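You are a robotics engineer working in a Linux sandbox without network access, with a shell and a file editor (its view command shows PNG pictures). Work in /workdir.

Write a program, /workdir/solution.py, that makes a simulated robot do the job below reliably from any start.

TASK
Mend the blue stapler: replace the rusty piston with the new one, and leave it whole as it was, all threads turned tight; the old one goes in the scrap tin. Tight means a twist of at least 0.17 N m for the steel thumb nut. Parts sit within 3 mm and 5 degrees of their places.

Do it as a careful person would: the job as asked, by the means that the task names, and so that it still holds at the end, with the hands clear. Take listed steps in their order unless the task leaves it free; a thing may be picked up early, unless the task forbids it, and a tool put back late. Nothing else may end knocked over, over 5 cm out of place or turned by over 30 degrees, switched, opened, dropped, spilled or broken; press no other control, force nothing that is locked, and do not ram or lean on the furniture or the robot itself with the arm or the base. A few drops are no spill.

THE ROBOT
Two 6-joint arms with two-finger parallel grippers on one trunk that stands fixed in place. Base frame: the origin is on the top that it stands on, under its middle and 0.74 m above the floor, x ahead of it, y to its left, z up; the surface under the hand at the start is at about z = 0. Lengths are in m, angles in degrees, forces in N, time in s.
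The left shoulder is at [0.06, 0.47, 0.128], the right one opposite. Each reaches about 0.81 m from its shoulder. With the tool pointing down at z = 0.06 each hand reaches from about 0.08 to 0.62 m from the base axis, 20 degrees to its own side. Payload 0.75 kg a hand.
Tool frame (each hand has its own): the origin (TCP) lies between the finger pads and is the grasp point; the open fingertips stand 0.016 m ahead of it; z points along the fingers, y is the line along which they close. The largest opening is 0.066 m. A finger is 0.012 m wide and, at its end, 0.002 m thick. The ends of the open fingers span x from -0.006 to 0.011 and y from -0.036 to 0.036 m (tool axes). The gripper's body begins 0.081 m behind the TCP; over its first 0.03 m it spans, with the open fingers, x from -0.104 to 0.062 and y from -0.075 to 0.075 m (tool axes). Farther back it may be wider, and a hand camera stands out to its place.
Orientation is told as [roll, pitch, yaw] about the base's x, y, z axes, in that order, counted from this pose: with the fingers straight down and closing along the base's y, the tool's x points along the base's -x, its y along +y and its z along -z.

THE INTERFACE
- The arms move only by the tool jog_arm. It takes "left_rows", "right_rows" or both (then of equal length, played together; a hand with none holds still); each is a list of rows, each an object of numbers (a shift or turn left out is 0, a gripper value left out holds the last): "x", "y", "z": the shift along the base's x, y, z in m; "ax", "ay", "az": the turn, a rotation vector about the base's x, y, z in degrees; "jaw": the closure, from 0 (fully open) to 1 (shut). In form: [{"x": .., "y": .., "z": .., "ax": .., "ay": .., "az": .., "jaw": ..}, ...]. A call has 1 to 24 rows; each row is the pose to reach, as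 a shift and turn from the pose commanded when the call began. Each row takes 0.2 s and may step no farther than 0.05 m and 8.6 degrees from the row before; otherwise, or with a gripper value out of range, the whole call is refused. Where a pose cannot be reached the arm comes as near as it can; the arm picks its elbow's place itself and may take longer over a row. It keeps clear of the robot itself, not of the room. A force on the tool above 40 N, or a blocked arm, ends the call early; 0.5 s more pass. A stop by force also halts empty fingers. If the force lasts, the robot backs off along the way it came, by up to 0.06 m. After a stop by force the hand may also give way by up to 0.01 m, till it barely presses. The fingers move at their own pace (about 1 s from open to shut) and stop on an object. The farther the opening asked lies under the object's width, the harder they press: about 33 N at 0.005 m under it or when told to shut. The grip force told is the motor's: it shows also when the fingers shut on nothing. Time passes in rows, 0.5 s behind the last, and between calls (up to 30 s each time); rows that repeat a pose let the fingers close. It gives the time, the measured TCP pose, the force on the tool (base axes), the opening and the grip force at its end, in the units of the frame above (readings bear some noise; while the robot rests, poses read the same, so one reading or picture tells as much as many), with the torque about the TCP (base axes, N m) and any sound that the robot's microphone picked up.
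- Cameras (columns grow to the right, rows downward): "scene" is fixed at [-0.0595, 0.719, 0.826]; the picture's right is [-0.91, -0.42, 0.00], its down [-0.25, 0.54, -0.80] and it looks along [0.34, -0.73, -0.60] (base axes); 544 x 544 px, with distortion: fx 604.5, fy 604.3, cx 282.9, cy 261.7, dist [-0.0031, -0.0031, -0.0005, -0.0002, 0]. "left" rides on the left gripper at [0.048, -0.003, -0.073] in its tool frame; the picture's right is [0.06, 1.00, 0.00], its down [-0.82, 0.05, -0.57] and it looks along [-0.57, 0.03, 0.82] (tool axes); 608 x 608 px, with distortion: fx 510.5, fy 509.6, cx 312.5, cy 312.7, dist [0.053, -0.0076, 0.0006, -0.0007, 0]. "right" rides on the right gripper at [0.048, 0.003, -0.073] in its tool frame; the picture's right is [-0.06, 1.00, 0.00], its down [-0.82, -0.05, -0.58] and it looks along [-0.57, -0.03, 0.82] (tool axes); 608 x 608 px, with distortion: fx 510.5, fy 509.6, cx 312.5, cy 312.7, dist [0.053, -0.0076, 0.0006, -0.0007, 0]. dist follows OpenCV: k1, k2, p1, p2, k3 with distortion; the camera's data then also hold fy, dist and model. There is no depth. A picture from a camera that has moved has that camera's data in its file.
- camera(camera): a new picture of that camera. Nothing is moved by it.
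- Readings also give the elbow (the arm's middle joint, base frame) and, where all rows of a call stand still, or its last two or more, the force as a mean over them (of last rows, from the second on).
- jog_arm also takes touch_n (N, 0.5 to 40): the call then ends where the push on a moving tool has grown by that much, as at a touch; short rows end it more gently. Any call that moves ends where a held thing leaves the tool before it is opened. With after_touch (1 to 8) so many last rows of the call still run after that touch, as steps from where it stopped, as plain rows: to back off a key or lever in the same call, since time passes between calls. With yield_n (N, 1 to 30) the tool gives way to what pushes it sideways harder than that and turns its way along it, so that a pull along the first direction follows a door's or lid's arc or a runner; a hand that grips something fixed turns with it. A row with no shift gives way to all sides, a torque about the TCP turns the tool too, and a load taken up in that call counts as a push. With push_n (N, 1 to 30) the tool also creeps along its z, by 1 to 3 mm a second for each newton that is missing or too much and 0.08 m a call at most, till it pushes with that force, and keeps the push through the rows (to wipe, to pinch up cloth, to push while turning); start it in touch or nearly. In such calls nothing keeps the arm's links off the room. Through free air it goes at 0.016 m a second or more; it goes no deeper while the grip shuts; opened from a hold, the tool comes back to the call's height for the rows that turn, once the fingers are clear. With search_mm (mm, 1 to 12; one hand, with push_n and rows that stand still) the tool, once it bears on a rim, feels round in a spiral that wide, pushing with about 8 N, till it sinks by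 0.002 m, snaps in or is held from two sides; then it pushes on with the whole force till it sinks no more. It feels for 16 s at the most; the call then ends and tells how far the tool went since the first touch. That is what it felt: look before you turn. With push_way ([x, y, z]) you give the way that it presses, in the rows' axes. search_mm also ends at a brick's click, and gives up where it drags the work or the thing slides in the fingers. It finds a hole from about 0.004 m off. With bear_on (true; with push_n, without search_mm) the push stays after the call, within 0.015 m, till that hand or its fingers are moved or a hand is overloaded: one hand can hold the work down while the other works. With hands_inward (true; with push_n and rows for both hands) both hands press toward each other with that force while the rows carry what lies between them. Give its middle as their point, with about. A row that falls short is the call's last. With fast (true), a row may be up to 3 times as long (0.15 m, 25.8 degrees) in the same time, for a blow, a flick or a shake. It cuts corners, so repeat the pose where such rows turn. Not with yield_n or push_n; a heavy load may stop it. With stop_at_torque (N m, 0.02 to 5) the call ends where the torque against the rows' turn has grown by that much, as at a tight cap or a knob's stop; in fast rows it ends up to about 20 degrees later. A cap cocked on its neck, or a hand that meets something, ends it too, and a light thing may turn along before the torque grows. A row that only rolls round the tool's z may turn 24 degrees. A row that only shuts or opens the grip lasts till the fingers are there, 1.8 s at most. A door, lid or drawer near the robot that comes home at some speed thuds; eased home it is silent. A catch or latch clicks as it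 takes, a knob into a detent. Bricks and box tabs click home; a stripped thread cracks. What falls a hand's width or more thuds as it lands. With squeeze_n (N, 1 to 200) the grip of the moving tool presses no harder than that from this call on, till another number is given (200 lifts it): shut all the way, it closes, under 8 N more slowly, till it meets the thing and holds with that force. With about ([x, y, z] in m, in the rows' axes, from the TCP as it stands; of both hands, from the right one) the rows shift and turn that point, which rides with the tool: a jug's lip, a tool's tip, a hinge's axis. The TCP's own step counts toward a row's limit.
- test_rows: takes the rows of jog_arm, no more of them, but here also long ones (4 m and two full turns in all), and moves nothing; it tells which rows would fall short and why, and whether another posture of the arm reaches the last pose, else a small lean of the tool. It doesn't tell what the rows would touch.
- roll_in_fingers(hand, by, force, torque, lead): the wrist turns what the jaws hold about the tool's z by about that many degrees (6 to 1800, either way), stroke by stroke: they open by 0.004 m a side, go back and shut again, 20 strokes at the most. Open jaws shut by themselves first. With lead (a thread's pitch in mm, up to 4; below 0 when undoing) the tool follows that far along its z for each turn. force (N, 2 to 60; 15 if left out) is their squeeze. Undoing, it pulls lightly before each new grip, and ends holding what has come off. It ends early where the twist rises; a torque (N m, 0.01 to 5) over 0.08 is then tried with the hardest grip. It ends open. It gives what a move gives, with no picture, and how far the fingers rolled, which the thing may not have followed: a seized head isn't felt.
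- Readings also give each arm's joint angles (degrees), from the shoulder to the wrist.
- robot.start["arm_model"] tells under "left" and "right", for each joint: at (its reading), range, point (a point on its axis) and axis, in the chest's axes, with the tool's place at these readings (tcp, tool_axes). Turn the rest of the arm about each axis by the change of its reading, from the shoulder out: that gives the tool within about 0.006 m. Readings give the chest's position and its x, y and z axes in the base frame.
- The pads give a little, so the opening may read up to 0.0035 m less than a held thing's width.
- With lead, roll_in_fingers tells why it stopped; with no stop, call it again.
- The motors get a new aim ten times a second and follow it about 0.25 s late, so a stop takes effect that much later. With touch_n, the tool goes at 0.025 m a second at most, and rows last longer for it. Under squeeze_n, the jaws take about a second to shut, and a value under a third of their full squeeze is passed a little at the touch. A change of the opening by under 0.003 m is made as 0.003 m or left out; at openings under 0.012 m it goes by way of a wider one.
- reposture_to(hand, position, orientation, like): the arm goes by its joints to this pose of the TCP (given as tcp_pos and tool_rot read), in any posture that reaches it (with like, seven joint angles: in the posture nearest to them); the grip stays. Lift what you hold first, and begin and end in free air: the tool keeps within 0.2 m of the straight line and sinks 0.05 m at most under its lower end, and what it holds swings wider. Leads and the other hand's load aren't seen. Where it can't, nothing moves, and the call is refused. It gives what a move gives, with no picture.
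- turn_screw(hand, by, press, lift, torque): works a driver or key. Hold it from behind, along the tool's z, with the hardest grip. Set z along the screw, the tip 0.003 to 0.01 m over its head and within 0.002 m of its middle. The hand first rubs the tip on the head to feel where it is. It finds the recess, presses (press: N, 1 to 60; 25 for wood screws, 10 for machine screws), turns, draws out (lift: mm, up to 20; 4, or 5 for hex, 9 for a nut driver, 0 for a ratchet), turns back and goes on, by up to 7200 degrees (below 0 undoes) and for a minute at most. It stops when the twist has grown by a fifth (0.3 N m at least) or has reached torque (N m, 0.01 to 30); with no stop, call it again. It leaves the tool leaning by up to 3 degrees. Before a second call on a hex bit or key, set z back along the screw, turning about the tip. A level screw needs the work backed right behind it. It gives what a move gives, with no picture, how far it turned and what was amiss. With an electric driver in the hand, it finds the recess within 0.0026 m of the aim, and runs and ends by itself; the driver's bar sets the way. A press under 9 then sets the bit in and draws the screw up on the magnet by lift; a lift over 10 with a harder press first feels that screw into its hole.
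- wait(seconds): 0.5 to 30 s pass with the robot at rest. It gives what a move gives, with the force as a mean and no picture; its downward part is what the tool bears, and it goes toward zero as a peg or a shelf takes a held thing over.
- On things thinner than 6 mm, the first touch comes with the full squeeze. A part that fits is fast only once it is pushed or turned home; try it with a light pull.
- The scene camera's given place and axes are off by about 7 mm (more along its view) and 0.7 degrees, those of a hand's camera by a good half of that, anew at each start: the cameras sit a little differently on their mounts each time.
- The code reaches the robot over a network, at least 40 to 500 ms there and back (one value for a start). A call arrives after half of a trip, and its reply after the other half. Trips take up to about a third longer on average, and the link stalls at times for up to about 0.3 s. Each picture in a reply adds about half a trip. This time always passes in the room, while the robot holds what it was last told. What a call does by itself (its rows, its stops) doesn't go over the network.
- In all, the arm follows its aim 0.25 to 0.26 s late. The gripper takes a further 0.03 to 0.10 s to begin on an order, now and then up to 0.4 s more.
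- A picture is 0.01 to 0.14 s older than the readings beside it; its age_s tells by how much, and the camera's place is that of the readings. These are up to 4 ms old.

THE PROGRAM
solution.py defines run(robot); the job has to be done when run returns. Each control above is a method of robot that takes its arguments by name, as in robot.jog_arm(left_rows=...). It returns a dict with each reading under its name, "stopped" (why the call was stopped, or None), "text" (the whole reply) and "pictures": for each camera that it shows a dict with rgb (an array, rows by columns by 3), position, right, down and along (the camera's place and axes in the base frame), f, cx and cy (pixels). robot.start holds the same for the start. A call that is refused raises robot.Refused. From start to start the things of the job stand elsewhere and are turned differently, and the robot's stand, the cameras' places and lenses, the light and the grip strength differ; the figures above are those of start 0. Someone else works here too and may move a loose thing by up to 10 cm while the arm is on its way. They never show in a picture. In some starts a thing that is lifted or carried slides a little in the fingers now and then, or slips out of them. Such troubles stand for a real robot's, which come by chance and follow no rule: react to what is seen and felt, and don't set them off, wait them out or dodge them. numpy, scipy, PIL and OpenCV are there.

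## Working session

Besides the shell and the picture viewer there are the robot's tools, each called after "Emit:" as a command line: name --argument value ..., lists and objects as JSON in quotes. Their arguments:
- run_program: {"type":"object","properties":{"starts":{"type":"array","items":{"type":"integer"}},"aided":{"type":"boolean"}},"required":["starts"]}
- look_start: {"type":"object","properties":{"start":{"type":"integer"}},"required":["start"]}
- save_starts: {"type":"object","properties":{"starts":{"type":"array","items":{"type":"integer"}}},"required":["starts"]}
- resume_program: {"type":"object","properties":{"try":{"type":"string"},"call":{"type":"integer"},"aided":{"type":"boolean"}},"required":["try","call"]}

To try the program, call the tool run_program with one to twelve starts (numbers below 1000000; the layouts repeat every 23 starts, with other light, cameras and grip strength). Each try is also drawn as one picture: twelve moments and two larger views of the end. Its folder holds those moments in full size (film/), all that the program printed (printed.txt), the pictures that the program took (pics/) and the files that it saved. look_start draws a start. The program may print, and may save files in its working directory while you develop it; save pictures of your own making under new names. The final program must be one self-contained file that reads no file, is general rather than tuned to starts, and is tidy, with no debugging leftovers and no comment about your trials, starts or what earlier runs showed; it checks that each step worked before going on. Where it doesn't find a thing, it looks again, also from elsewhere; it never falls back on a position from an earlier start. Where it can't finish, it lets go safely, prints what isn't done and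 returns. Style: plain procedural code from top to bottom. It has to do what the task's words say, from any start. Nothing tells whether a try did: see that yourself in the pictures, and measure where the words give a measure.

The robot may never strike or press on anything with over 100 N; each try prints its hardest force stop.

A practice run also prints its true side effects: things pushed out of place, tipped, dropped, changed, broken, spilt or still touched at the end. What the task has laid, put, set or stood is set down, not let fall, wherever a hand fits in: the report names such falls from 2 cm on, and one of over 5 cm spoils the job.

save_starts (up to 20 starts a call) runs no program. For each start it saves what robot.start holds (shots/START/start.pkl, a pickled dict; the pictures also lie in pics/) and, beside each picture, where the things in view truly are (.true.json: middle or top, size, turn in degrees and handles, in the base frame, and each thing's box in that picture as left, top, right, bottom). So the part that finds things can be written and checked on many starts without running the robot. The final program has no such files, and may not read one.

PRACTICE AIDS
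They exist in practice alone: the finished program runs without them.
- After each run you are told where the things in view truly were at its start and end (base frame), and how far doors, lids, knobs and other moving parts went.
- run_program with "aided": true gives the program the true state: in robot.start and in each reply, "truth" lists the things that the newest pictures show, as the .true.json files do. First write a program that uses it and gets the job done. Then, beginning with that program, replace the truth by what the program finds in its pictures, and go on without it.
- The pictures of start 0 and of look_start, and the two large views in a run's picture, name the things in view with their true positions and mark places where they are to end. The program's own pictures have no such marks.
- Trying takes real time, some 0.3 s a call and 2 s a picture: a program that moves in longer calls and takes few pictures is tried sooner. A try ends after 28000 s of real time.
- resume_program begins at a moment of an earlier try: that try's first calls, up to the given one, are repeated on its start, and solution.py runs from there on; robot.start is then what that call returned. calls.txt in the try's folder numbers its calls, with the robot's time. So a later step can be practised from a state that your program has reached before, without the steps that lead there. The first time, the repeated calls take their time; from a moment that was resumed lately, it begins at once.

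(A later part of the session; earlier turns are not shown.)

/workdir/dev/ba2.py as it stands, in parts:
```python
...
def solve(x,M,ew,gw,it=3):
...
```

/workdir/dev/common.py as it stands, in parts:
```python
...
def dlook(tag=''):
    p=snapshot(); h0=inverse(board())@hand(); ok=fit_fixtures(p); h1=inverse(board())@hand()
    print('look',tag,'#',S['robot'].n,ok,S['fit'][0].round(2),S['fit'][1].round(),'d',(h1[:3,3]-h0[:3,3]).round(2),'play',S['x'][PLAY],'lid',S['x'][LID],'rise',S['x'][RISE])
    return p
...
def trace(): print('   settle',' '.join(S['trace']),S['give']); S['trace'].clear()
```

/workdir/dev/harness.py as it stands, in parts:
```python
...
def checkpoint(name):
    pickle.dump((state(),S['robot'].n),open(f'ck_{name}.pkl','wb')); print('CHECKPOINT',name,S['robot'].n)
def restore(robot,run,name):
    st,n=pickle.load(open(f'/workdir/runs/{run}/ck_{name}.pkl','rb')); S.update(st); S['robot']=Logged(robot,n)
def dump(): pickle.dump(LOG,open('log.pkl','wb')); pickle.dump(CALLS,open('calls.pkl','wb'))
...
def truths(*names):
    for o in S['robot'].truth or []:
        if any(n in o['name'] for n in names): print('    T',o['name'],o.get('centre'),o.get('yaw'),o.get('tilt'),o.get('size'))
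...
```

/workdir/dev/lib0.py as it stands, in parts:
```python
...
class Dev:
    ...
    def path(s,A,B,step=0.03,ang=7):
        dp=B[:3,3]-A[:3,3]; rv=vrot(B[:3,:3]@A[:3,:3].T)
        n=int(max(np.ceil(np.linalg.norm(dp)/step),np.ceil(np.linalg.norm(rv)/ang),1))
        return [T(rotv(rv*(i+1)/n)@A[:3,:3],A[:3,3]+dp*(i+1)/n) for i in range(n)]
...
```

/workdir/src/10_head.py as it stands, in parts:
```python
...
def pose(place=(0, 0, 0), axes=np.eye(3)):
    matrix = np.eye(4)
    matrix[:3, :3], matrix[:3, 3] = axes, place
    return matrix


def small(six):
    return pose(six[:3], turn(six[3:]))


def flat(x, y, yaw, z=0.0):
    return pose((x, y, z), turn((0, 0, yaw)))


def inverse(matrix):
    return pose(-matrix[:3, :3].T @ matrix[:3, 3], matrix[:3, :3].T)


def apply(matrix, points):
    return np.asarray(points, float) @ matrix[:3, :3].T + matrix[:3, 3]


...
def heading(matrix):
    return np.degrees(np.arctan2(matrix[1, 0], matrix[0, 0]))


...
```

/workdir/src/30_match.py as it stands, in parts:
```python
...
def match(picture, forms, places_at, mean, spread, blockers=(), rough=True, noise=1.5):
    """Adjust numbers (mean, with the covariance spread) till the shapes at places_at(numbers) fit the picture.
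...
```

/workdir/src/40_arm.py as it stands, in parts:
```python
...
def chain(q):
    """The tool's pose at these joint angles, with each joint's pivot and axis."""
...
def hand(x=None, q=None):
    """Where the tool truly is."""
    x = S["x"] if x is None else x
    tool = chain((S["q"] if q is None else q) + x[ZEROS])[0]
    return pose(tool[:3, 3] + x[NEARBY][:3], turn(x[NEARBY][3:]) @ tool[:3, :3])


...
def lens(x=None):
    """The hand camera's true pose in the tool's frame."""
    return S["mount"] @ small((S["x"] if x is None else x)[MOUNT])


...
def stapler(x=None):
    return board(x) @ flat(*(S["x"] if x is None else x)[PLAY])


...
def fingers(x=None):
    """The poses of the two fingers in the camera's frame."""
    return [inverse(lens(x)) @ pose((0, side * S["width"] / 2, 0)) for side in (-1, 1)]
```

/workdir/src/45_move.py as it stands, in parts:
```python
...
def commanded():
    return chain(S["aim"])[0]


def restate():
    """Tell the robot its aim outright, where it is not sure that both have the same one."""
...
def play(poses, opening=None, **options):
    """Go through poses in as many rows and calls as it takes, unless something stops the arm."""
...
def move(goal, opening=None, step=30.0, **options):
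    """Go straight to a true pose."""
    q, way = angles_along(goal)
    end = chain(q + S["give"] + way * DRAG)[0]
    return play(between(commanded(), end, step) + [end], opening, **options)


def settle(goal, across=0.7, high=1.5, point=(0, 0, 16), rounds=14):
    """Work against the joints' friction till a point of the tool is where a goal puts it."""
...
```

```bash
cd /workdir; for f in dev/build.py dev/core.py dev/harness.py dev/common.py dev/ov.py dev/shapefit.py dev/t_held.py tools_mont.py; do echo "#### $f"; cat $f; done
```

```text
#### dev/build.py
import glob
def source(upto='99'):
    return ''.join(open(f).read() for f in sorted(glob.glob('/workdir/src/*.py')) if f.split('/')[-1][:2]<=upto)
if __name__=='__main__':
    open('/workdir/solution.py','w').write(source().rstrip()+'\n')
#### dev/core.py
import sys,pickle,time,glob,os,json
sys.path.insert(0,'/workdir/dev'); sys.path.insert(0,'/workdir')
import build
from tools_mont import mont
exec(compile(build.source(),'core_src','exec'))
np.set_printoptions(precision=2,suppress=True,linewidth=200)
def overlay(picture,forms,places,blockers=(),im=None,scale=1):
    if im is None:
        im=picture['rgb'][...,::-1].copy()
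        if scale!=1: im=cv2.resize(im,None,fx=scale,fy=scale,interpolation=cv2.INTER_CUBIC)
    owner,pts,spots,normal,w=samples(picture,forms,places,list(blockers))
    if len(spots):
        off,found=edge_offsets(picture,spots,normal,2)
        for u,o,f in zip(spots,off,found):
            cv2.circle(im,tuple(int(a) for a in np.round(((u+.5)*scale-.5)*16)),16,(0,255,0) if f and abs(o)<1.2 else (0,0,255),-1,cv2.LINE_AA,4)
    return im
def wire(picture,things,im,col=(255,255,0),scale=1):
    for form,place in things:
        for planes,pts in form['solids']:
            P=apply(place,pts); P=P[P[:,2]>3]
            if len(P)<3: continue
            h=cv2.convexHull((pixels(picture,P).clip(-3000,3000)*scale).astype(np.int32)); cv2.polylines(im,[h],True,col,1)
    return im
#### dev/harness.py
import core, pickle, copy, numpy as np, traceback
from core import S
LOG=[];CALLS=[]
class Logged:
    def __init__(s,robot,n=0,quiet=False): s._r=robot; s.n=n; s.start=robot.start; s.Refused=robot.Refused; s.last=robot.start; s.quiet=quiet; s.truth=None
    def __getattr__(s,name):
        f=getattr(s._r,name)
        def g(**kw):
            s.n+=1
            r=f(**kw)
            CALLS.append(dict(n=s.n,name=name,kw=kw,r={k:v for k,v in r.items() if k!='pictures'},aim=S.get('aim',np.zeros(6)).copy()))
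            if name=='camera':
                s.truth=r.get('truth')
                LOG.append(dict(n=s.n,pic={k:v for k,v in r['pictures'][kw['camera']].items()},cam=kw['camera'],truth=r.get('truth'),S=state(),r=s.last))
            else:
                if 'right_tcp_pos' in r: s.last={k:v for k,v in r.items() if k!='pictures'}
                extra=[l for l in r['text'].split('\n') if not l.startswith(('left_','right_','chest','clock')) and 'joints allow' not in l and l.strip()]
                if extra and not s.quiet: print('   !',s.n,name,r.get('clock'),extra)
            return r
        return g
def state(): return copy.deepcopy({k:v for k,v in S.items() if k!='robot'})
def checkpoint(name):
    pickle.dump((state(),S['robot'].n),open(f'ck_{name}.pkl','wb')); print('CHECKPOINT',name,S['robot'].n)
def restore(robot,run,name):
    st,n=pickle.load(open(f'/workdir/runs/{run}/ck_{name}.pkl','rb')); S.update(st); S['robot']=Logged(robot,n)
def dump(): pickle.dump(LOG,open('log.pkl','wb')); pickle.dump(CALLS,open('calls.pkl','wb'))
def tell(tag=''):
    r=S['robot'].last; h=core.inverse(core.stapler())@core.hand()
    print(tag,'#%d t%.0f'%(S['robot'].n,r['clock']),'p',h[:3,3].round(1),'tilt',np.degrees(h[:2,2]).round(1),'yaw %.1f'%core.wrapped(core.heading(h)+180),'w %.1f g %.1f'%(S['width'],r['right_gripper_force']),'F',r['right_force'],'M',r['right_ft_torque'],'lead',(S['aim']-S['q']).round(2),'q',S['q'].round(1))
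def truths(*names):
    for o in S['robot'].truth or []:
        if any(n in o['name'] for n in names): print('    T',o['name'],o.get('centre'),o.get('yaw'),o.get('tilt'),o.get('size'))
def restore_log(robot,run,n):
    e=[e for e in pickle.load(open(f'/workdir/runs/{run}/log.pkl','rb')) if e['n']==n][0]
    S.update(e['S']); S['robot']=Logged(robot,n); S['robot'].last=e['r']
#### dev/common.py
from core import *
from harness import *
def at(x,y,z,yaw,lean=0,roll=0): return stapler()@pose((x,y,z),tool_axes(yaw,lean,roll))
def dlook(tag=''):
    p=snapshot(); h0=inverse(board())@hand(); ok=fit_fixtures(p); h1=inverse(board())@hand()
    print('look',tag,'#',S['robot'].n,ok,S['fit'][0].round(2),S['fit'][1].round(),'d',(h1[:3,3]-h0[:3,3]).round(2),'play',S['x'][PLAY],'lid',S['x'][LID],'rise',S['x'][RISE])
    return p
def dbegin(robot):
    S['robot']=Logged(robot); st=robot.start
    learn_arm(st); S.update({'cover on':True,'nuts on':[0,1],'give':GIVE.copy(),'unsure':True,'trace':[]}); restate()
    p=st['pictures']['scene']; S['x'][PLACE]=find_board(p,camera_pose(p))
    p=snapshot(); print(fit_fingers(p),fit_fixtures(p)); tell()
    for g in [(-30,-130,310,0,10),(-20,-70,270,60,15),(0,-30,250,90,18),(-10,-34,240,20,15)]:
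        move(at(*g)); tell('moved'); dlook()
def nudge(d,**kw): return play([shifted(chain(S['aim'])[0],d)],**kw)
def trace(): print('   settle',' '.join(S['trace']),S['give']); S['trace'].clear()
#### dev/ov.py
import sys; sys.path.insert(0,'/workdir/dev')
from common import *
def load(run): return pickle.load(open(f'/workdir/runs/{run}/log.pkl','rb'))
def use(e,fit=True):
    S.update(copy.deepcopy(e['S'])); p=dict(e['pic']); drift()
    if fit: fit_fixtures(p)
    return p
def draw(p,place,edges,im,scale,col=(0,0,255)):
    u=pixels(p,apply(place,edges[:,:3]))
    for a in u: cv2.circle(im,tuple(int(b) for b in np.round(((a+.5)*scale-.5)*16)),12,col,-1,cv2.LINE_AA,4)
def big(p,scale=2,gamma=1.0): 
    im=cv2.resize(p['rgb'][...,::-1].copy(),None,fx=scale,fy=scale,interpolation=cv2.INTER_CUBIC)
    return np.uint8(255*(im/255.)**gamma)
def tpose(e,name,i=0):
    o=[o for o in e['truth'] if name in o['name'] and 'centre' in o][i]; return o
#### dev/shapefit.py
import sys; sys.path.insert(0,'/workdir/dev')
from ov import *
from scipy.optimize import least_squares
def shapefit(views,build,p0,names,reach=(5,3,2.5),cam=(0.6,0.15),extra=None):
    """views: (picture, view pose of the frame, blockers). build(params)-> shape with constant sample counts."""
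    p=np.array(p0,float); n=len(p); d=np.zeros((len(views),6))
    for r in reach:
        data=[]
        for (pic,V,bl),dd in zip(views,d):
            W=V@small(dd); f=build(p); E=edges_seen(f,W); P=apply(W,E[:,:3]); spots=pixels(pic,P)
            al=(pixels(pic,P+0.1*E[:,3:6]@W[:3,:3].T)-spots)
            keep=(P[:,2]>20)&inside(pic,spots); keep&=~hidden(P,[(f,W)]+bl)
            normal=unit(al)[:,::-1]*(-1,1); off,found=edge_offsets(pic,spots,normal,r)
            keep&=found; data.append((keep,spots+off[:,None]*normal,normal))
        def res(v):
            f=build(v[:n]); out=[]
            for (pic,V,bl),dd,(keep,u,normal) in zip(views,v[n:].reshape(-1,6),data):
                W=V@small(dd); E=edges_seen(f,W)
                out.append(((pixels(pic,apply(W,E[:,:3]))-u)*normal).sum(1)[keep])
                out.append(dd/np.repeat(cam,3)*1.5)
            out.append((v[:n]-p0)/3)
            return np.concatenate(out)
        s=least_squares(res,np.r_[p,d.ravel()],loss='soft_l1',f_scale=.5,diff_step=None,x_scale=1.0)
        p,d=s.x[:n],s.x[n:].reshape(-1,6)
    sd=np.sqrt(np.diag(np.linalg.inv(s.jac.T@s.jac)))[:n]
    print(' '.join(f'{a}={b:.2f}±{c:.2f}' for a,b,c in zip(names.split(),p,sd)),'rms',np.sqrt(np.median(s.fun**2)).round(2)); print(d)
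    return p,[V@small(dd) for (_,V,_),dd in zip(views,d)]
def circ(r,z,c=(0,0),n=40):
    e=rim(1,z,(0,0),2*np.pi/n*0.9999); e[:,:2]=e[:,:2]*r+c; e[:,6]*=r; return e
def rrect(a,b,r,z,n=7):
    out=[]
    for sx,sy in ((1,1),(-1,1),(-1,-1),(1,-1)):
        t=np.linspace(0,np.pi/2,n); out.append(np.c_[sx*(a-r+r*np.cos(t)),sy*(b-r+r*np.sin(t)),z+0*t,-sx*np.sin(t),sy*np.cos(t),0*t,4+0*t])
    for sx in (1,-1):
        t=np.linspace(-1,1,12)*(b-r-2); out.append(np.c_[sx*a+0*t,t,z+0*t,0*t,1+0*t,0*t,4+0*t])
    return np.vstack(out)
#### dev/t_held.py
import sys; sys.path.insert(0,'/workdir/dev')
from ov import *
PAD=pose((0,0,10))
def fit_held(p,form,held,sd=(2.5,.5,2.5,.7,5,1)):
    f=lambda n:[inverse(lens())@PAD@small(n)@inverse(PAD)@held]
    n,sp,share,am=match(p,[form],f,np.zeros(6),np.diag(np.square(sd)),list(zip(FINGER_BODIES,fingers())))
    return n,sp,share,am,f(n)
ims=[]
for run,ns,form,ck in (('020_start0',(257,263),VALVE,None),('020_start0',(292,295,299,302,305),PISTON,None),('020_start0',(357,362),PISTON,None),('017_start0',(76,80,83),NUT,'held1'),('019_start0',(186,190,193),NUT,'held0'),('019_start0',(214,217,221,224),COVER,'atcover')):
    for e in load(run):
        if e['n'] not in ns: continue
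        if ck:
            st,_=pickle.load(open(f'/workdir/runs/{run}/ck_{ck}.pkl','rb')); S.update(st)
            held=inverse(hand())@(nut_seat(int(ck[-1])) if form is NUT else cover_seat())
        else: held=e['S']['held'][0][1]
        S['held']=[]
        p=use(e); n,sp,share,am,pl=fit_held(p,form,held)
        W=hand()@lens()@pl[0]
        print(run,e['n'],'n',n,'sd',np.sqrt(np.diag(sp)),share,am,'foot',W[:3,3],'tilt',np.degrees(W[:2,2]))
        ims.append(overlay(p,[form],pl,list(zip(FINGER_BODIES,fingers())),scale=2)[0:900,250:950] if form is COVER else overlay(p,[form],pl,list(zip(FINGER_BODIES,fingers())),scale=3)[200:1100,570:1270])
ims=[cv2.resize(i,None,fx=.5,fy=.5,interpolation=cv2.INTER_AREA) for i in ims]; ims+=[ims[0]*0]*(-len(ims)%5)
cv2.imwrite('/workdir/tmp/a.png',np.vstack([np.hstack(ims[i:i+5]) for i in range(0,len(ims),5)]))
#### tools_mont.py
import sys, cv2, numpy as np
def mont(files, out, cols=4, size=None, labels=None):
    ims=[]
    for i,f in enumerate(files):
        im=cv2.imread(f) if isinstance(f,str) else f.copy()
        if size: im=cv2.resize(im,(size,size),interpolation=cv2.INTER_AREA if size<im.shape[0] else cv2.INTER_CUBIC)
        lab=labels[i] if labels else (f[-28:] if isinstance(f,str) else str(i))
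        cv2.putText(im,lab,(4,14),0,0.45,(0,255,255),1)
        ims.append(im)
    h=max(i.shape[0] for i in ims); w=max(i.shape[1] for i in ims)
    rows=(len(ims)+cols-1)//cols
    M=np.zeros((rows*h,cols*w,3),np.uint8)
    for i,im in enumerate(ims):
        M[i//cols*h:i//cols*h+im.shape[0], i%cols*w:i%cols*w+im.shape[1]]=im
    cv2.imwrite(out,M)
if __name__=='__main__':
    mont(sys.argv[4:],sys.argv[1],int(sys.argv[2]),int(sys.argv[3]) or None)
```

```bash
cd /workdir; for f in runs/017_start0/solution.py runs/019_start0/solution.py runs/020_start0/solution.py; do echo "#### $f"; cat $f; done; ls runs/020_start0 runs/020_start0/pics
```

```text
#### runs/017_start0/solution.py
import sys; sys.path.insert(0,'/workdir/dev')
from common import *
def nut_grip(k):
    m=apply(nut_seat(k),(0,0,4.5)); yaw=toward(m)
    return tipped(m,tool_axes(yaw,least_lean(apply(stapler(),(*STUDS[k],186)),yaw)))
def shut(force):
    a=S['q']+S['give']; a[1]+=0.6
    return play([chain(a)[0]],0,squeeze_n=force)
def stroke(k,way):
    roll(-165*way-S['aim'][5]); loosen(PLAY,[.5,.5,.2]); dlook(); truths('nut')
    q=readings_for(nut_grip(k))[0]; q[5]=S['q'][5]
    settle(hand(q=q),1.2,1.5); trace()
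    shut(17); tell('shut'); q0=S['q'][5]
    r=roll(330*way,-0.9*way); tell('turned')
    S['x'][RISE][k]=np.clip(S['x'][RISE][k]-(S['q'][5]-q0)/360,0,6); loosen(RISE,0.4*np.eye(2)[k])
    jaws(34); restate()
def park(name,target,inhand,w):
    h=hand(); move(shifted(h,(0,0,30)),step=15); tell('lifted'); p=snapshot(); truths(name)
    g=target@inverse(inhand); top=hand()[2,3]+5
    over=g.copy(); over[2,3]=top
    move(over); tell('over'); move(shifted(g,(0,0,20))); tell('low'); dlook(); truths(name)
    move(shifted(g,(0,0,-3)),step=8); tell('down'); print('   left',hand()[2,3]-g[2,3]); snapshot(); truths(name)
    jaws(w); tell('open'); move(shifted(hand(),(0,0,40)),step=15); dlook(); truths(name)
    over=hand(); over[2,3]=250; move(over)
def run(robot):
    try:
        dbegin(robot)
        for k,y in ((1,-120),(0,-70)):
            g=nut_grip(k); print('lean',180-tilt(g))
            move(shifted(g,(0,0,22)),34); dlook()
            settle(shifted(nut_grip(k),(0,0,16)),1.2,4); trace()
            move(nut_grip(k),step=8); tell('down')
            for i in range(7): stroke(k,-1)
            roll(-S['aim'][5]); dlook(); truths('nut')
            settle(nut_grip(k),1.0,1.5); trace(); shut(17); tell('shut'); checkpoint('held%d'%k)
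            inhand=inverse(hand())@nut_seat(k)
            S['nuts on'].remove(k)
            yaw=heading(hand())+180
            park('nut',board()@flat(-120,y,90-yaw,12),inhand,36); checkpoint('parked%d'%k)
        for g in [(0,-40,235,90,18),(0,0,225,60,20)]:
            move(at(*g),66); dlook()
        m=apply(cover_seat(),(0,0,8)); lean=least_lean(m,90,45); print('lean',lean)
        cg=lambda: tipped(apply(cover_seat(),(0,0,8)),cover_seat()[:3,:3]@tool_axes(90,lean))
        move(shifted(cg(),(0,0,30))); dlook(); move(cg(),step=8); settle(cg()); trace(); dlook(); checkpoint('atcover')
        shut(25); tell('shut'); inhand=inverse(hand())@cover_seat(); S['cover on']=False
        move(shifted(hand(),(0,0,15)),step=5); tell('up'); snapshot(); truths('')
        park('cover',board()@flat(-120,20,0,12),inhand,66); checkpoint('coveroff')
        for g in [(-10,-30,250,60,20),(0,0,225,90,20),(0,0,215,20,20),(0,30,220,90,30)]:
            move(at(*g),66); dlook(); truths('')
        checkpoint('seen')
    finally:
        dump()
#### runs/019_start0/solution.py
import sys; sys.path.insert(0,'/workdir/dev')
from common import *
def nut_grip(k):
    m=apply(nut_seat(k),(0,0,4.5)); yaw=toward(m)
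    return tipped(m,tool_axes(yaw,least_lean(apply(stapler(),(*STUDS[k],186)),yaw)))
def shut(force):
    a=S['q']+S['give']; a[1]+=0.6
    return play([commanded(),chain(a)[0]],0,squeeze_n=force)
def stroke(k,way):
    roll(-165*way-S['aim'][5]); loosen(PLAY,[.5,.5,.2]); dlook(); truths('nut')
    q=readings_for(nut_grip(k))[0]; q[5]=S['q'][5]
    settle(hand(q=q),1.2,1.5); trace()
    shut(17); tell('shut'); q0=S['q'][5]
    r=roll(330*way,-0.9*way); tell('turned')
    S['x'][RISE][k]=np.clip(S['x'][RISE][k]-(S['q'][5]-q0)/360,0,6); loosen(RISE,0.4*np.eye(2)[k])
    jaws(34); restate()
def park(name,target,inhand,w):
    h=hand(); move(shifted(h,(-3,-5,5)) if name=='cover' else shifted(h,(0,0,15)),step=15); tell('lifted'); p=snapshot(); truths(name)
    g=target@inverse(inhand); top=hand()[2,3]+5
    over=g.copy(); over[2,3]=top
    move(over); tell('over'); move(shifted(g,(0,0,20))); tell('low'); dlook(); truths(name)
    move(shifted(g,(0,0,-6)),step=8); tell('down'); print('   left',hand()[2,3]-g[2,3]); snapshot(); truths(name)
    jaws(w); tell('open'); move(shifted(hand(),(0,0,40)),step=15); dlook(); truths(name)
    over=hand(); over[2,3]=250; move(over)
def run(robot):
    try:
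        restore_log(robot,'017_start0',165); k=0; y=-70
        S['give']=GIVE.copy(); S['aim']=S['q']+S['give']; S['unsure']=True; restate(); tell()
        dlook(); settle(nut_grip(k),1.0,2); trace(); shut(17); tell('shut'); checkpoint('held%d'%k)
        inhand=inverse(hand())@nut_seat(k)
        S['nuts on'].remove(k)
        yaw=heading(hand())+180
        park('nut',board()@flat(-120,y,90-yaw,12),inhand,36); checkpoint('parked%d'%k)
        for g in [(0,-40,235,90,18),(0,0,225,60,20)]:
            move(at(*g),66); dlook()
        m=apply(cover_seat(),(0,0,8)); lean=least_lean(m,90,45); print('lean',lean)
        cg=lambda: tipped(apply(cover_seat(),(0,0,8)),cover_seat()[:3,:3]@tool_axes(90,lean))
        move(shifted(cg(),(0,0,30))); dlook(); move(cg(),step=8); settle(cg()); trace(); dlook(); checkpoint('atcover')
        shut(25); tell('shut'); inhand=inverse(hand())@cover_seat(); S['cover on']=False
        move(shifted(hand(),(0,0,38)),step=6); tell('up'); snapshot(); truths('')
        park('cover',board()@flat(-120,20,0,12),inhand,66); checkpoint('coveroff')
        for g in [(-10,-30,250,60,20),(0,0,225,90,20),(0,0,215,20,20),(0,30,220,90,30)]:
            move(at(*g),66); dlook(); truths('')
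        checkpoint('seen')
    finally:
        dump()
#### runs/020_start0/solution.py
import sys; sys.path.insert(0,'/workdir/dev')
from common import *
def shut(force):
    a=S['q']+S['give']; a[1]+=0.6
    return play([commanded(),chain(a)[0]],0,squeeze_n=force)
def grasp(where,yaw,room,opening,force,form,foot,name,above=35):
    lean=least_lean(where(),yaw,room); print('lean',lean)
    g=lambda: tipped(where(),tool_axes(yaw,lean))@pose((-1.5,0,0))
    move(shifted(g(),(0,0,above)),opening); dlook(); truths(name); move(g(),step=8); settle(g(),0.8,1.2); trace(); dlook(); tell('at')
    shut(force); tell('shut'); S['held']=[(form,inverse(hand())@pose(where()-foot*UP))]
def views(name,gs):
    for g in gs: move(at(*g)); dlook(); truths(name)
def run(robot):
    try:
        restore(robot,'019_start0','seen'); S['valve on']=True; S['held']=[]; S['give']=GIVE.copy(); loosen(PLAY,[.5,.5,.5])
        grasp(lambda: apply(stapler(),(0,0,159.5)),90,30,50,20,VALVE,9.5,'valve'); S['valve on']=False
        move(shifted(hand(),(0,0,32)),step=5); tell('up'); dlook(); truths('valve','rusty')
        g=board()@flat(-120,-175,0,12)@inverse(S['held'][0][1])
        move(shifted(hand(),(-70,0,0))); S['robot'].camera(camera='scene')
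        over=g.copy(); over[2,3]=hand()[2,3]; move(over); move(shifted(g,(0,0,15))); dlook(); truths('valve')
        move(shifted(g,(0,0,-5)),step=8); tell('down'); print('   left',hand()[2,3]-g[2,3]); jaws(52); S['held']=[]
        move(shifted(hand(),(0,0,40)),step=15); dlook(); truths('valve')
        move(board()@pose((-120,-150,60),tool_axes(90,25))); dlook()
        over=hand(); over[2,3]=240; move(over); checkpoint('valveoff')
        views('rusty',[(0,10,240,90,5),(0,0,225,30,10)])
        grasp(lambda: apply(stapler(),(0,0,160)),90,80,24,200,PISTON,70,'rusty',45)
        move(shifted(hand(),(0,0,35)),step=5); tell('up'); dlook(); truths('rusty')
        move(shifted(hand(),(0,0,42)),step=6); tell('up'); dlook(); truths('rusty'); S['robot'].camera(camera='scene'); checkpoint('oldout')
        move(shifted(hand(),(-80,0,0))); dlook(); truths('rusty')
        tin=board()@flat(-95,-285,0,16)
        move(tin@pose((0,10,150),tool_axes(90,-30))); dlook(); truths('rusty'); tell('overtin')
        blade=apply(S['held'][0][1],(0,0,0)); foot=apply(tin,(0,-38,0))
        g=hand(); g[:3,3]+=foot-apply(g,blade)
        move(shifted(g,(0,0,-3)),step=12); tell('touch'); dlook(); truths('rusty')
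        jaws(0,squeeze_n=5); tell('soft')
        pivot=apply(g,(1.5,0,9.5)); arm=pivot-foot; a0=np.degrees(np.arctan2(np.hypot(*arm[:2]),arm[2])); print('a0',a0)
        for a in (45,55,65,72):
            h=pose(g[:3,3]+(turn(board()[:3,0]*(a0-a))@arm)*0.96-arm,g[:3,:3]); move(h,step=6); tell('arc'); snapshot(); truths('rusty')
        jaws(26); S['held']=[]; snapshot(); truths('rusty'); move(shifted(hand(),(0,10,70))); dlook(); truths('rusty'); checkpoint('scrapped')
        over=hand(); over[2,3]=230; move(over)
        views('rusty',[(0,10,240,90,5),(0,20,225,90,7),(0,0,225,30,10),(0,0,215,90,0)])
        move(at(0,-150,240,30,0)); 
        views('new',[(20,-259,170,0,10),(20,-259,130,60,10)])
        grasp(lambda: apply(board(),(40,-259,90)),90,80,24,200,PISTON,70,'new',30)
        move(shifted(hand(),(0,0,55)),step=6); tell('up'); dlook(); truths('new'); checkpoint('newheld')
        over=hand(); over[2,3]=260; move(over); move(at(-50,-30,258,90,4)); move(at(0,0,256,90,4)); dlook(); truths('new'); S['robot'].camera(camera='scene'); checkpoint('newover')
    finally:
        dump()
runs/020_start0:
calls.pkl
calls.txt
ck_newheld.pkl
ck_newover.pkl
ck_oldout.pkl
ck_scrapped.pkl
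ck_valveoff.pkl
film
film.png
log.pkl
pics
printed.txt
solution.py

runs/020_start0/pics:
280_right.json
280_right.png
283_right.json
283_right.png
293_right.json
293_right.png
297_right.json
297_right.png
299_scene.json
299_scene.png
303_right.json
303_right.png
308_right.json
308_right.png
311_right.json
311_right.png
316_right.json
316_right.png
319_right.json
319_right.png
322_right.json
322_right.png
329_right.json
329_right.png
334_right.json
334_right.png
337_right.json
337_right.png
338_scene.json
338_scene.png
341_right.json
341_right.png
344_right.json
344_right.png
347_right.json
347_right.png
351_right.json
351_right.png
354_right.json
354_right.png
357_right.json
357_right.png
361_right.json
361_right.png
364_right.json
364_right.png
367_right.json
367_right.png
371_right.json
371_right.png
374_right.json
374_right.png
377_right.json
377_right.png
381_right.json
381_right.png
385_right.json
385_right.png
388_right.json
388_right.png
391_right.json
391_right.png
397_right.json
397_right.png
402_right.json
402_right.png
407_right.json
407_right.png
408_scene.json
408_scene.png
```

View /workdir/runs/020_start0/film.png

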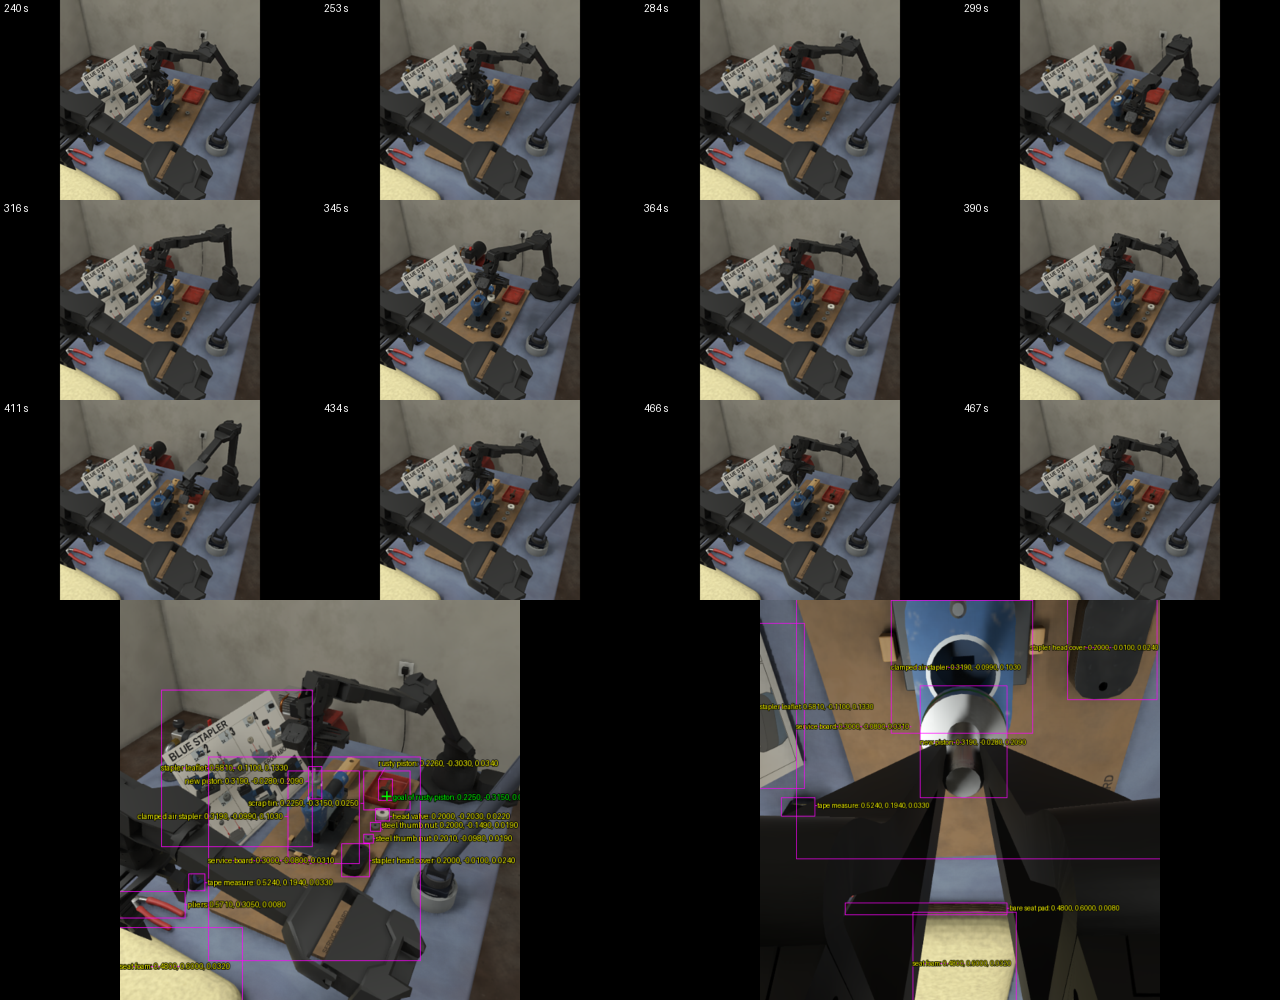

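```bash
cd /workdir; cat runs/020_start0/printed.txt | cut -c1-260 | tail -120; ls start0/pics shots/0 shots/0/pics
```

```text
lean 0.0
look  # 244 True [1.   0.97 0.96] [ 76. 130.  85.] d [0.08 0.38 0.18] play [-1.41 -0.48  0.31] lid [-0.01  0.26  0.07] rise [6.06 5.75]
    T head valve [0.319, -0.03, 0.16] -90.0 0 [0.038, 0.038, 0.019]
   settle 0.3/2.5/0.4 1.0/2.5/0.2 0.5/1.8/0.2 0.2/1.5/0.2 0.1/1.3/0.2 1.3/-0.2/0.2 0.7/-0.1/0.1 [-0.03 -1.42 -0.24 -0.03 -0.08  0.02]
look  # 253 True [1.   0.95 0.84] [ 64. 136. 103.] d [-0.22  0.25  0.18] play [-1.41 -0.44  0.31] lid [-0.01  0.26  0.07] rise [6.06 5.75]
at #253 t338 p [ -0.5   1.2 176.4] tilt [-0.1  0.1] yaw 90.1 w 48.9 g 0.0 F [0.4, -0.1, -0.1] M [-0.05, 0.07, -0.03] lead [-0.1  -1.44 -0.11 -0.2  -0.29 -0.06] q [ 59.2  32.7  52.2   0.7  95.6 -33.6]
shut #254 t340 p [ -0.1   1.8 176.7] tilt [0.  0.3] yaw 90.1 w 37.2 g 17.7 F [2.1, 1.5, 5.3] M [-0.06, 0.14, -0.01] lead [-0.02 -0.8  -0.22 -0.06  0.1   0.03] q [ 59.2  32.7  52.2   0.8  95.4 -33.6]
up #255 t342 p [ -0.3   1.2 208.9] tilt [0.2 0.4] yaw 90.1 w 37.2 g 17.5 F [-4.2, -6.5, -3.3] M [0.11, -0.05, 0.0] lead [-0.05 -0.06 -1.22  0.07  0.54  0.07] q [ 59.2  33.9  43.9   0.7 102.3 -33.6]
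look  # 257 True [1.   0.94] [67. 87.] d [ 0.07 -0.05 -0.12] play [-1.4  -0.42  0.3 ] lid [-0.01  0.26  0.07] rise [6.06 5.75]
    T head valve [0.319, -0.031, 0.192] -90.0 0 [0.038, 0.038, 0.019]
    T rusty piston [0.318, -0.031, 0.132] -90.0 0 [0.031, 0.031, 0.084]
look  # 263 True [1.   0.92] [18. 11.] d [-0.29  0.16 -0.29] play [-1.38 -0.43  0.3 ] lid [-0.01  0.26  0.07] rise [6.06 5.75]
    T head valve [0.2, -0.202, 0.04] -90.0 2 [0.038, 0.038, 0.019]
down #264 t352 p [-120.2 -170.7   38. ] tilt [0.2 0.9] yaw 89.9 w 37.2 g 18.0 F [-1.7, 0.3, 8.0] M [-0.17, 0.13, 0.03] lead [-0.19  0.31  0.12 -0.23 -0.41  0.24] q [ 61.7   1.2 128.1   0.9  50.4 -30.9]
   left -0.6639512729768313
look  # 268 True [1.   0.76] [52. 38.] d [0.25 0.02 0.09] play [-1.39 -0.39  0.29] lid [-0.01  0.26  0.07] rise [6.06 5.75]
    T head valve [0.2, -0.203, 0.022] -90.0 0 [0.038, 0.038, 0.019]
look  # 271 True [1.   0.55] [88. 25.] d [-0.6   0.02  0.01] play [-1.32 -0.36  0.33] lid [-0.01  0.26  0.06] rise [6.06 5.76]
CHECKPOINT valveoff 272
look  # 275 True [1. 1.] [82. 97.] d [0.34 0.06 0.14] play [-1.32 -0.33  0.33] lid [-0.01  0.26  0.06] rise [6.07 5.76]
    T rusty piston [0.318, -0.031, 0.132] -90.0 0 [0.031, 0.031, 0.084]
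look  # 278 True [1.   0.95] [ 46. 117.] d [-0.19  0.17 -0.09] play [-1.32 -0.35  0.34] lid [-0.01  0.26  0.06] rise [6.06 5.76]
    T rusty piston [0.318, -0.031, 0.132] -90.0 0 [0.031, 0.031, 0.084]
lean 3.0
look  # 281 True [1.   0.96] [ 66. 117.] d [0.15 0.13 0.04] play [-1.33 -0.34  0.34] lid [-0.01  0.26  0.06] rise [6.07 5.76]
    T rusty piston [0.318, -0.031, 0.132] -90.0 0 [0.031, 0.031, 0.084]
   settle 1.0/3.7/0.4 0.4/3.5/0.4 0.4/2.5/0.4 0.5/1.4/0.1 0.8/0.7/0.2 [-0.03 -1.81 -0.41 -0.01  0.03 -0.08]
look  # 288 True [1.  0.9] [ 43. 106.] d [-0.09  0.17 -0.31] play [-1.33 -0.33  0.34] lid [-0.01  0.26  0.06] rise [6.07 5.76]
at #288 t381 p [ -0.1   1.5 176. ] tilt [0.1 3.2] yaw 90.0 w 23.9 g 0.0 F [0.4, 1.7, -0.5] M [-0.04, -0.05, -0.01] lead [-0.1  -2.31 -0.65  0.1   0.14 -0.24] q [ 58.6  30.2  56.5   2.2  91.1 -34.1]
shut #289 t382 p [  0.3   2.1 176.7] tilt [0.3 3.4] yaw 90.0 w 10.4 g 33.1 F [1.9, 1.4, 1.6] M [-0.07, 0.09, 0.02] lead [-0.05 -1.16 -0.37  0.04  0.21 -0.09] q [ 58.6  30.1  56.5   2.2  90.9 -34. ]
up #290 t384 p [ -0.1   1.3 215.6] tilt [0.6 3.9] yaw 90.1 w 10.4 g 33.0 F [-4.0, -7.4, -3.7] M [0.09, -0.07, 0.0] lead [-0.04 -0.14 -1.21  0.03  0.59  0.15] q [ 58.7  30.7  48.    2.1  98.2 -33.9]
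look  # 292 True [0.97 0.92] [64. 97.] d [-0.12 -0.01  0.44] play [-1.34 -0.33  0.33] lid [-0.01  0.26  0.06] rise [6.07 5.76]
    T rusty piston [0.319, -0.03, 0.172] -90.0 1 [0.031, 0.031, 0.084]
up #293 t388 p [ -0.6   0.3 262.9] tilt [0.8 4. ] yaw 90.2 w 10.4 g 32.2 F [-5.0, -6.8, -5.0] M [0.1, -0.03, -0.03] lead [-0.02 -1.13  0.77  0.07 -0.84  0.14] q [ 58.7  36.3  28.8   2.2 111.6 -33.6]
look  # 295 True [0.99 0.98] [70. 71.] d [0.07 0.   0.19] play [-1.34 -0.34  0.33] lid [-0.01  0.26  0.06] rise [6.07 5.76]
    T rusty piston [0.319, -0.031, 0.219] -90.0 1 [0.031, 0.031, 0.084]
CHECKPOINT oldout 296
look  # 299 True [0.98 0.94] [62. 96.] d [ 0.05 -0.24  0.06] play [-1.34 -0.34  0.33] lid [-0.01  0.26  0.06] rise [6.07 5.76]
    T rusty piston [0.24, -0.033, 0.224] -90.0 1 [0.031, 0.031, 0.084]
look  # 302 True [0.97 0.  ] [73.  0.] d [ 0.51 -0.06  0.14] play [-1.34 -0.34  0.33] lid [-0.01  0.26  0.06] rise [6.07 5.76]
    T rusty piston [0.226, -0.33, 0.132] -90.0 32 [0.031, 0.031, 0.084]
overtin #302 t397 p [ -95.  -274.2  168.5] tilt [  0.4 -27.5] yaw 89.4 w 10.4 g 32.9 F [1.7, 3.6, -0.4] M [-0.07, 0.05, -0.02] lead [-0.02 -1.65 -0.35 -0.34  0.43 -0.19] q [ 57.4  -7.2 114.9 -14.9  97.2 -33.4]
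touch #303 t400 p [ -94.3 -272.6   89.7] tilt [  0.9 -26.8] yaw 89.4 w 10.4 g 33.0 F [0.0, 1.6, 5.9] M [-0.14, 0.12, -0.05] lead [-0.11  0.02  0.13 -0.04 -0.2   0.25] q [ 57.5  -1.  124.1 -15.   81.2 -29.2]
look  # 305 False [1. 0.] [9. 0.] d [0. 0. 0.] play [-1.34 -0.34  0.33] lid [-0.01  0.26  0.06] rise [6.07 5.76]
    T rusty piston [0.227, -0.327, 0.053] -91.0 31 [0.031, 0.031, 0.084]
soft #306 t402 p [ -94.2 -272.7   89.1] tilt [  0.8 -26.8] yaw 89.3 w 11.2 g 7.5 F [1.1, 1.3, 4.1] M [-0.1, 0.02, 0.02] lead [-0.04 -0.06  0.11 -0.05 -0.11  0.19] q [ 57.4  -0.9 124.2 -15.   81.1 -29.1]
a0 32.938264697988465
arc #307 t404 p [ -94.5 -263.7   79.8] tilt [  0.7 -26.8] yaw 89.2 w 11.2 g 6.2 F [-1.8, -3.5, -0.3] M [-0.07, 0.03, 0.0] lead [ 0.25  0.15 -0.77  0.   -0.08  0.24] q [ 58.2   1.4 123.4 -14.6  79.9 -27.9]
    T rusty piston [0.227, -0.323, 0.047] -90.0 43 [0.031, 0.031, 0.084]
arc #310 t406 p [ -94.3 -254.6   70. ] tilt [  0.7 -26.8] yaw 89.3 w 11.2 g 6.1 F [-1.0, -3.1, -0.8] M [-0.13, 0.04, 0.0] lead [ 0.13 -0.   -0.61 -0.01 -0.17  0.23] q [ 59.1   3.9 122.5 -14.3  78.6 -26.9]
    T rusty piston [0.227, -0.318, 0.042] -85.0 54 [0.031, 0.031, 0.084]
arc #313 t409 p [ -94.4 -249.    58.8] tilt [  0.7 -26.8] yaw 89.2 w 11.2 g 5.6 F [-1.9, -3.0, 0.5] M [-0.12, -0.01, -0.01] lead [ 0.22  0.14 -0.81 -0.04 -0.09  0.22] q [ 59.6   6.  122.3 -14.2  76.9 -26. ]
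    T rusty piston [0.226, -0.316, 0.036] -68.0 64 [0.031, 0.031, 0.084]
arc #316 t411 p [ -93.8 -244.4   50.6] tilt [  0.9 -26.5] yaw 89.2 w 11.2 g 5.7 F [-0.3, -2.1, 2.1] M [-0.14, 0.0, -0.01] lead [ 0.15  0.22 -0.69  0.    0.17  0.1 ] q [ 60.    7.4 122.2 -14.2  75.3 -25.3]
    T rusty piston [0.227, -0.313, 0.032] -54.0 71 [0.031, 0.031, 0.084]
    T rusty piston [0.226, -0.303, 0.034] 54.0 108 [0.031, 0.031, 0.084]
look  # 324 True [1. 1.] [27. 13.] d [ 0.29  0.13 -0.1 ] play [-1.32 -0.33  0.34] lid [-0.01  0.26  0.06] rise [6.07 5.76]
    T rusty piston [0.226, -0.303, 0.034] 54.0 108 [0.031, 0.031, 0.084]
CHECKPOINT scrapped 324
look  # 328 True [1.   0.99] [73. 97.] d [-0.2  -0.1   0.08] play [-1.32 -0.32  0.34] lid [-0.01  0.26  0.06] rise [6.07 5.76]
    T rusty piston [0.226, -0.303, 0.034] 54.0 108 [0.031, 0.031, 0.084]
look  # 331 True [1.   0.98] [60. 89.] d [0.15 0.07 0.07] play [-1.32 -0.32  0.34] lid [-0.01  0.26  0.06] rise [6.07 5.76]
    T rusty piston [0.226, -0.303, 0.034] 54.0 108 [0.031, 0.031, 0.084]
look  # 334 True [1.   0.96] [ 37. 101.] d [-0.11  0.25 -0.03] play [-1.32 -0.32  0.34] lid [-0.01  0.26  0.06] rise [6.07 5.76]
    T rusty piston [0.226, -0.303, 0.034] 54.0 108 [0.031, 0.031, 0.084]
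look  # 337 True [1.   0.92] [ 65. 109.] d [0.05 0.32 0.01] play [-1.32 -0.32  0.34] lid [-0.01  0.26  0.06] rise [6.07 5.76]
    T rusty piston [0.226, -0.303, 0.034] 54.0 108 [0.031, 0.031, 0.084]
look  # 341 True [0.95 0.6 ] [156.  10.] d [-0.06  0.41 -0.2 ] play [-1.32 -0.32  0.35] lid [-0.01  0.26  0.06] rise [6.07 5.76]
    T new piston [0.36, -0.289, 0.062] -90.0 0 [0.031, 0.031, 0.084]
look  # 344 True [0.86 0.27] [104.  11.] d [-0.21  0.27 -0.32] play [-1.32 -0.31  0.35] lid [-0.01  0.26  0.06] rise [6.07 5.76]
    T new piston [0.36, -0.289, 0.062] -90.0 0 [0.031, 0.031, 0.084]
lean 0.0
look  # 347 True [0.94 0.84] [103.  43.] d [ 0.11  0.42 -0.14] play [-1.32 -0.29  0.35] lid [-0.01  0.26  0.06] rise [6.07 5.76]
    T new piston [0.36, -0.289, 0.062] -90.0 0 [0.031, 0.031, 0.084]
   settle 0.3/-6.0/1.1 0.3/-5.7/1.1 0.2/-3.0/0.5 0.4/0.1/0.2 [-0.07 -1.04 -0.43  0.04  0.01 -0.2 ]
look  # 353 True [0.92 0.76] [82. 35.] d [ 0.17  0.04 -0.19] play [-1.32 -0.29  0.36] lid [-0.01  0.26  0.06] rise [6.07 5.76]
at #353 t453 p [  39.7 -257.5  106.4] tilt [-0.  -0.1] yaw 89.9 w 25.2 g 0.1 F [-2.0, -0.6, -0.7] M [0.05, -0.04, -0.03] lead [-0.15 -0.12 -0.42  0.17 -0.13 -0.24] q [ 30.8   3.2 110.2   0.8  67.2 -61.8]
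shut #354 t455 p [  39.9 -257.5  106.4] tilt [-0.1  0.2] yaw 90.0 w 10.4 g 33.3 F [0.8, 0.3, 0.3] M [0.03, 0.06, 0.01] lead [ 0.11 -0.45 -0.43 -0.3   0.06  0.22] q [ 30.6   3.2 110.2   1.1  67.1 -62.2]
up #355 t458 p [  40.  -258.   161.3] tilt [-0.1  0.1] yaw 90.0 w 10.4 g 33.2 F [0.5, 0.4, -2.7] M [0.05, -0.11, 0.05] lead [-0.06 -1.98 -0.76  0.16  0.13 -0.19] q [ 30.6  -0.  103.1   0.9  77.4 -62.1]
look  # 357 True [0.98 0.92] [62. 37.] d [-0.06 -0.03  0.01] play [-1.32 -0.28  0.36] lid [-0.01  0.26  0.06] rise [6.07 5.76]
    T new piston [0.36, -0.29, 0.118] -90.0 0 [0.031, 0.031, 0.084]
CHECKPOINT newheld 357
look  # 362 True [0.99 0.99] [70. 78.] d [0.03 0.12 0.38] play [-1.32 -0.28  0.36] lid [-0.01  0.26  0.06] rise [6.07 5.76]
    T new piston [0.319, -0.028, 0.209] -90.0 4 [0.031, 0.031, 0.084]
CHECKPOINT newover 363
shots/0:
pics
start.pkl

shots/0/pics:
000_left.json
000_left.png
000_left.true.json
000_right.json
000_right.png
000_right.true.json
000_scene.json
000_scene.png
000_scene.true.json

start0/pics:
000_left.json
000_left.png
000_right.json
000_right.png
000_scene.json
000_scene.png
```

View /workdir/start0/pics/000_scene.png

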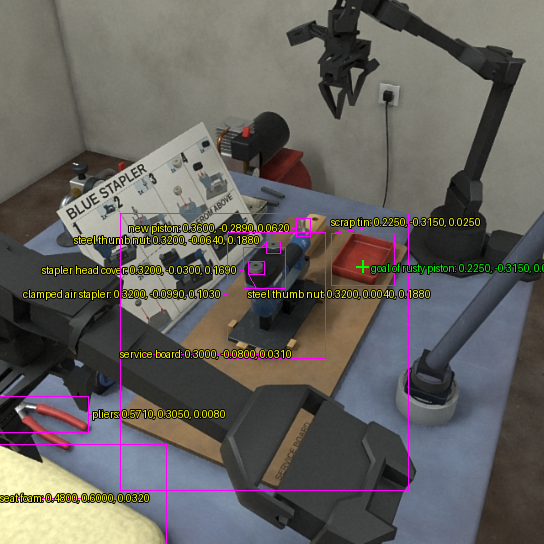

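```bash
cd /workdir; cat > solution.py <<'EOF'
import sys; sys.path.insert(0,'/workdir/dev')
from common import *
PAD=pose((0,0,10))
def fit_held(p,sd=(2.5,.5,2.5,.7,5,1)):
    form,held=S['held'][0]
    f=lambda n:[inverse(lens())@PAD@small(n)@inverse(PAD)@held]
    n,sp,share,am=match(p,[form],f,np.zeros(6),np.diag(np.square(sd)),list(zip(FINGER_BODIES,fingers())))
    print('   held',n,share,am)
    if share[0]>.55: S['held']=[(form,lens()@f(n)[0])]
def foot(tag):
    w=inverse(stapler())@hand()@S['held'][0][1]
    r=S['robot'].last
    print(tag,'#%d t%.1f'%(S['robot'].n,r['clock']),'foot',w[:3,3],'tilt',np.degrees(w[:2,2]),'yaw %.1f'%heading(w),'F',r['right_force'],'lead',(S['aim']-S['q']).round(2))
    return w[2,3]
def goal(dx,dy,z): return stapler()@flat(dx,dy,0,z)@inverse(S['held'][0][1])
def see(): p=dlook(); fit_held(p); truths('new')
def wiggle(r0,r1,rows=8):
    tool,pivots,axes=chain(S['q']); point=apply(tool,S['held'][0][1][:3,3])
    J=np.radians(np.cross(axes,point-pivots)).T[:2][:,[0,4]]
    base=S['aim'].copy(); out=[]
    for k in range(rows):
        a=2*np.pi*k/8; r=r0+(r1-r0)*k/rows
        q=base.copy(); q[[0,4]]+=np.linalg.solve(J,r*np.array([np.cos(a),np.sin(a)])); out.append(chain(q)[0])
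    play(out+[chain(base)[0]])
def run(robot):
    try:
        restore(robot,'020_start0','newover'); S['trace']=[]
        see(); foot('start')
        move(goal(0,0,150),step=8); foot('150')
        for i,(dx,dy) in enumerate([(0,0),(1.5,0),(0,1.5),(-1.5,-1.5),(0,-2.5),(2.5,0),(1.2,-1.2)]):
            print('---- offset',dx,dy)
            move(goal(dx,dy,136),step=8); foot('136'); see()
            settle(goal(dx,dy,135.5),0.3,1.5,S['held'][0][1][:3,3]); trace(); foot('settled')
            move(goal(dx,dy,125),step=4); z=foot('down')
            if i==6:
                r=jog(3*[commanded()],push_n=4,search_mm=3); z=foot('searched'); restate()
            else:
                for r in (1.5,2.5,3.5,4.5,6):
                    if z<129.5: break
                    wiggle(r,r); z=foot('wiggle %.1f'%r)
            see(); foot('after')
        checkpoint('tested')
    finally:
        dump()
EOF
```

```text
(no output)
```

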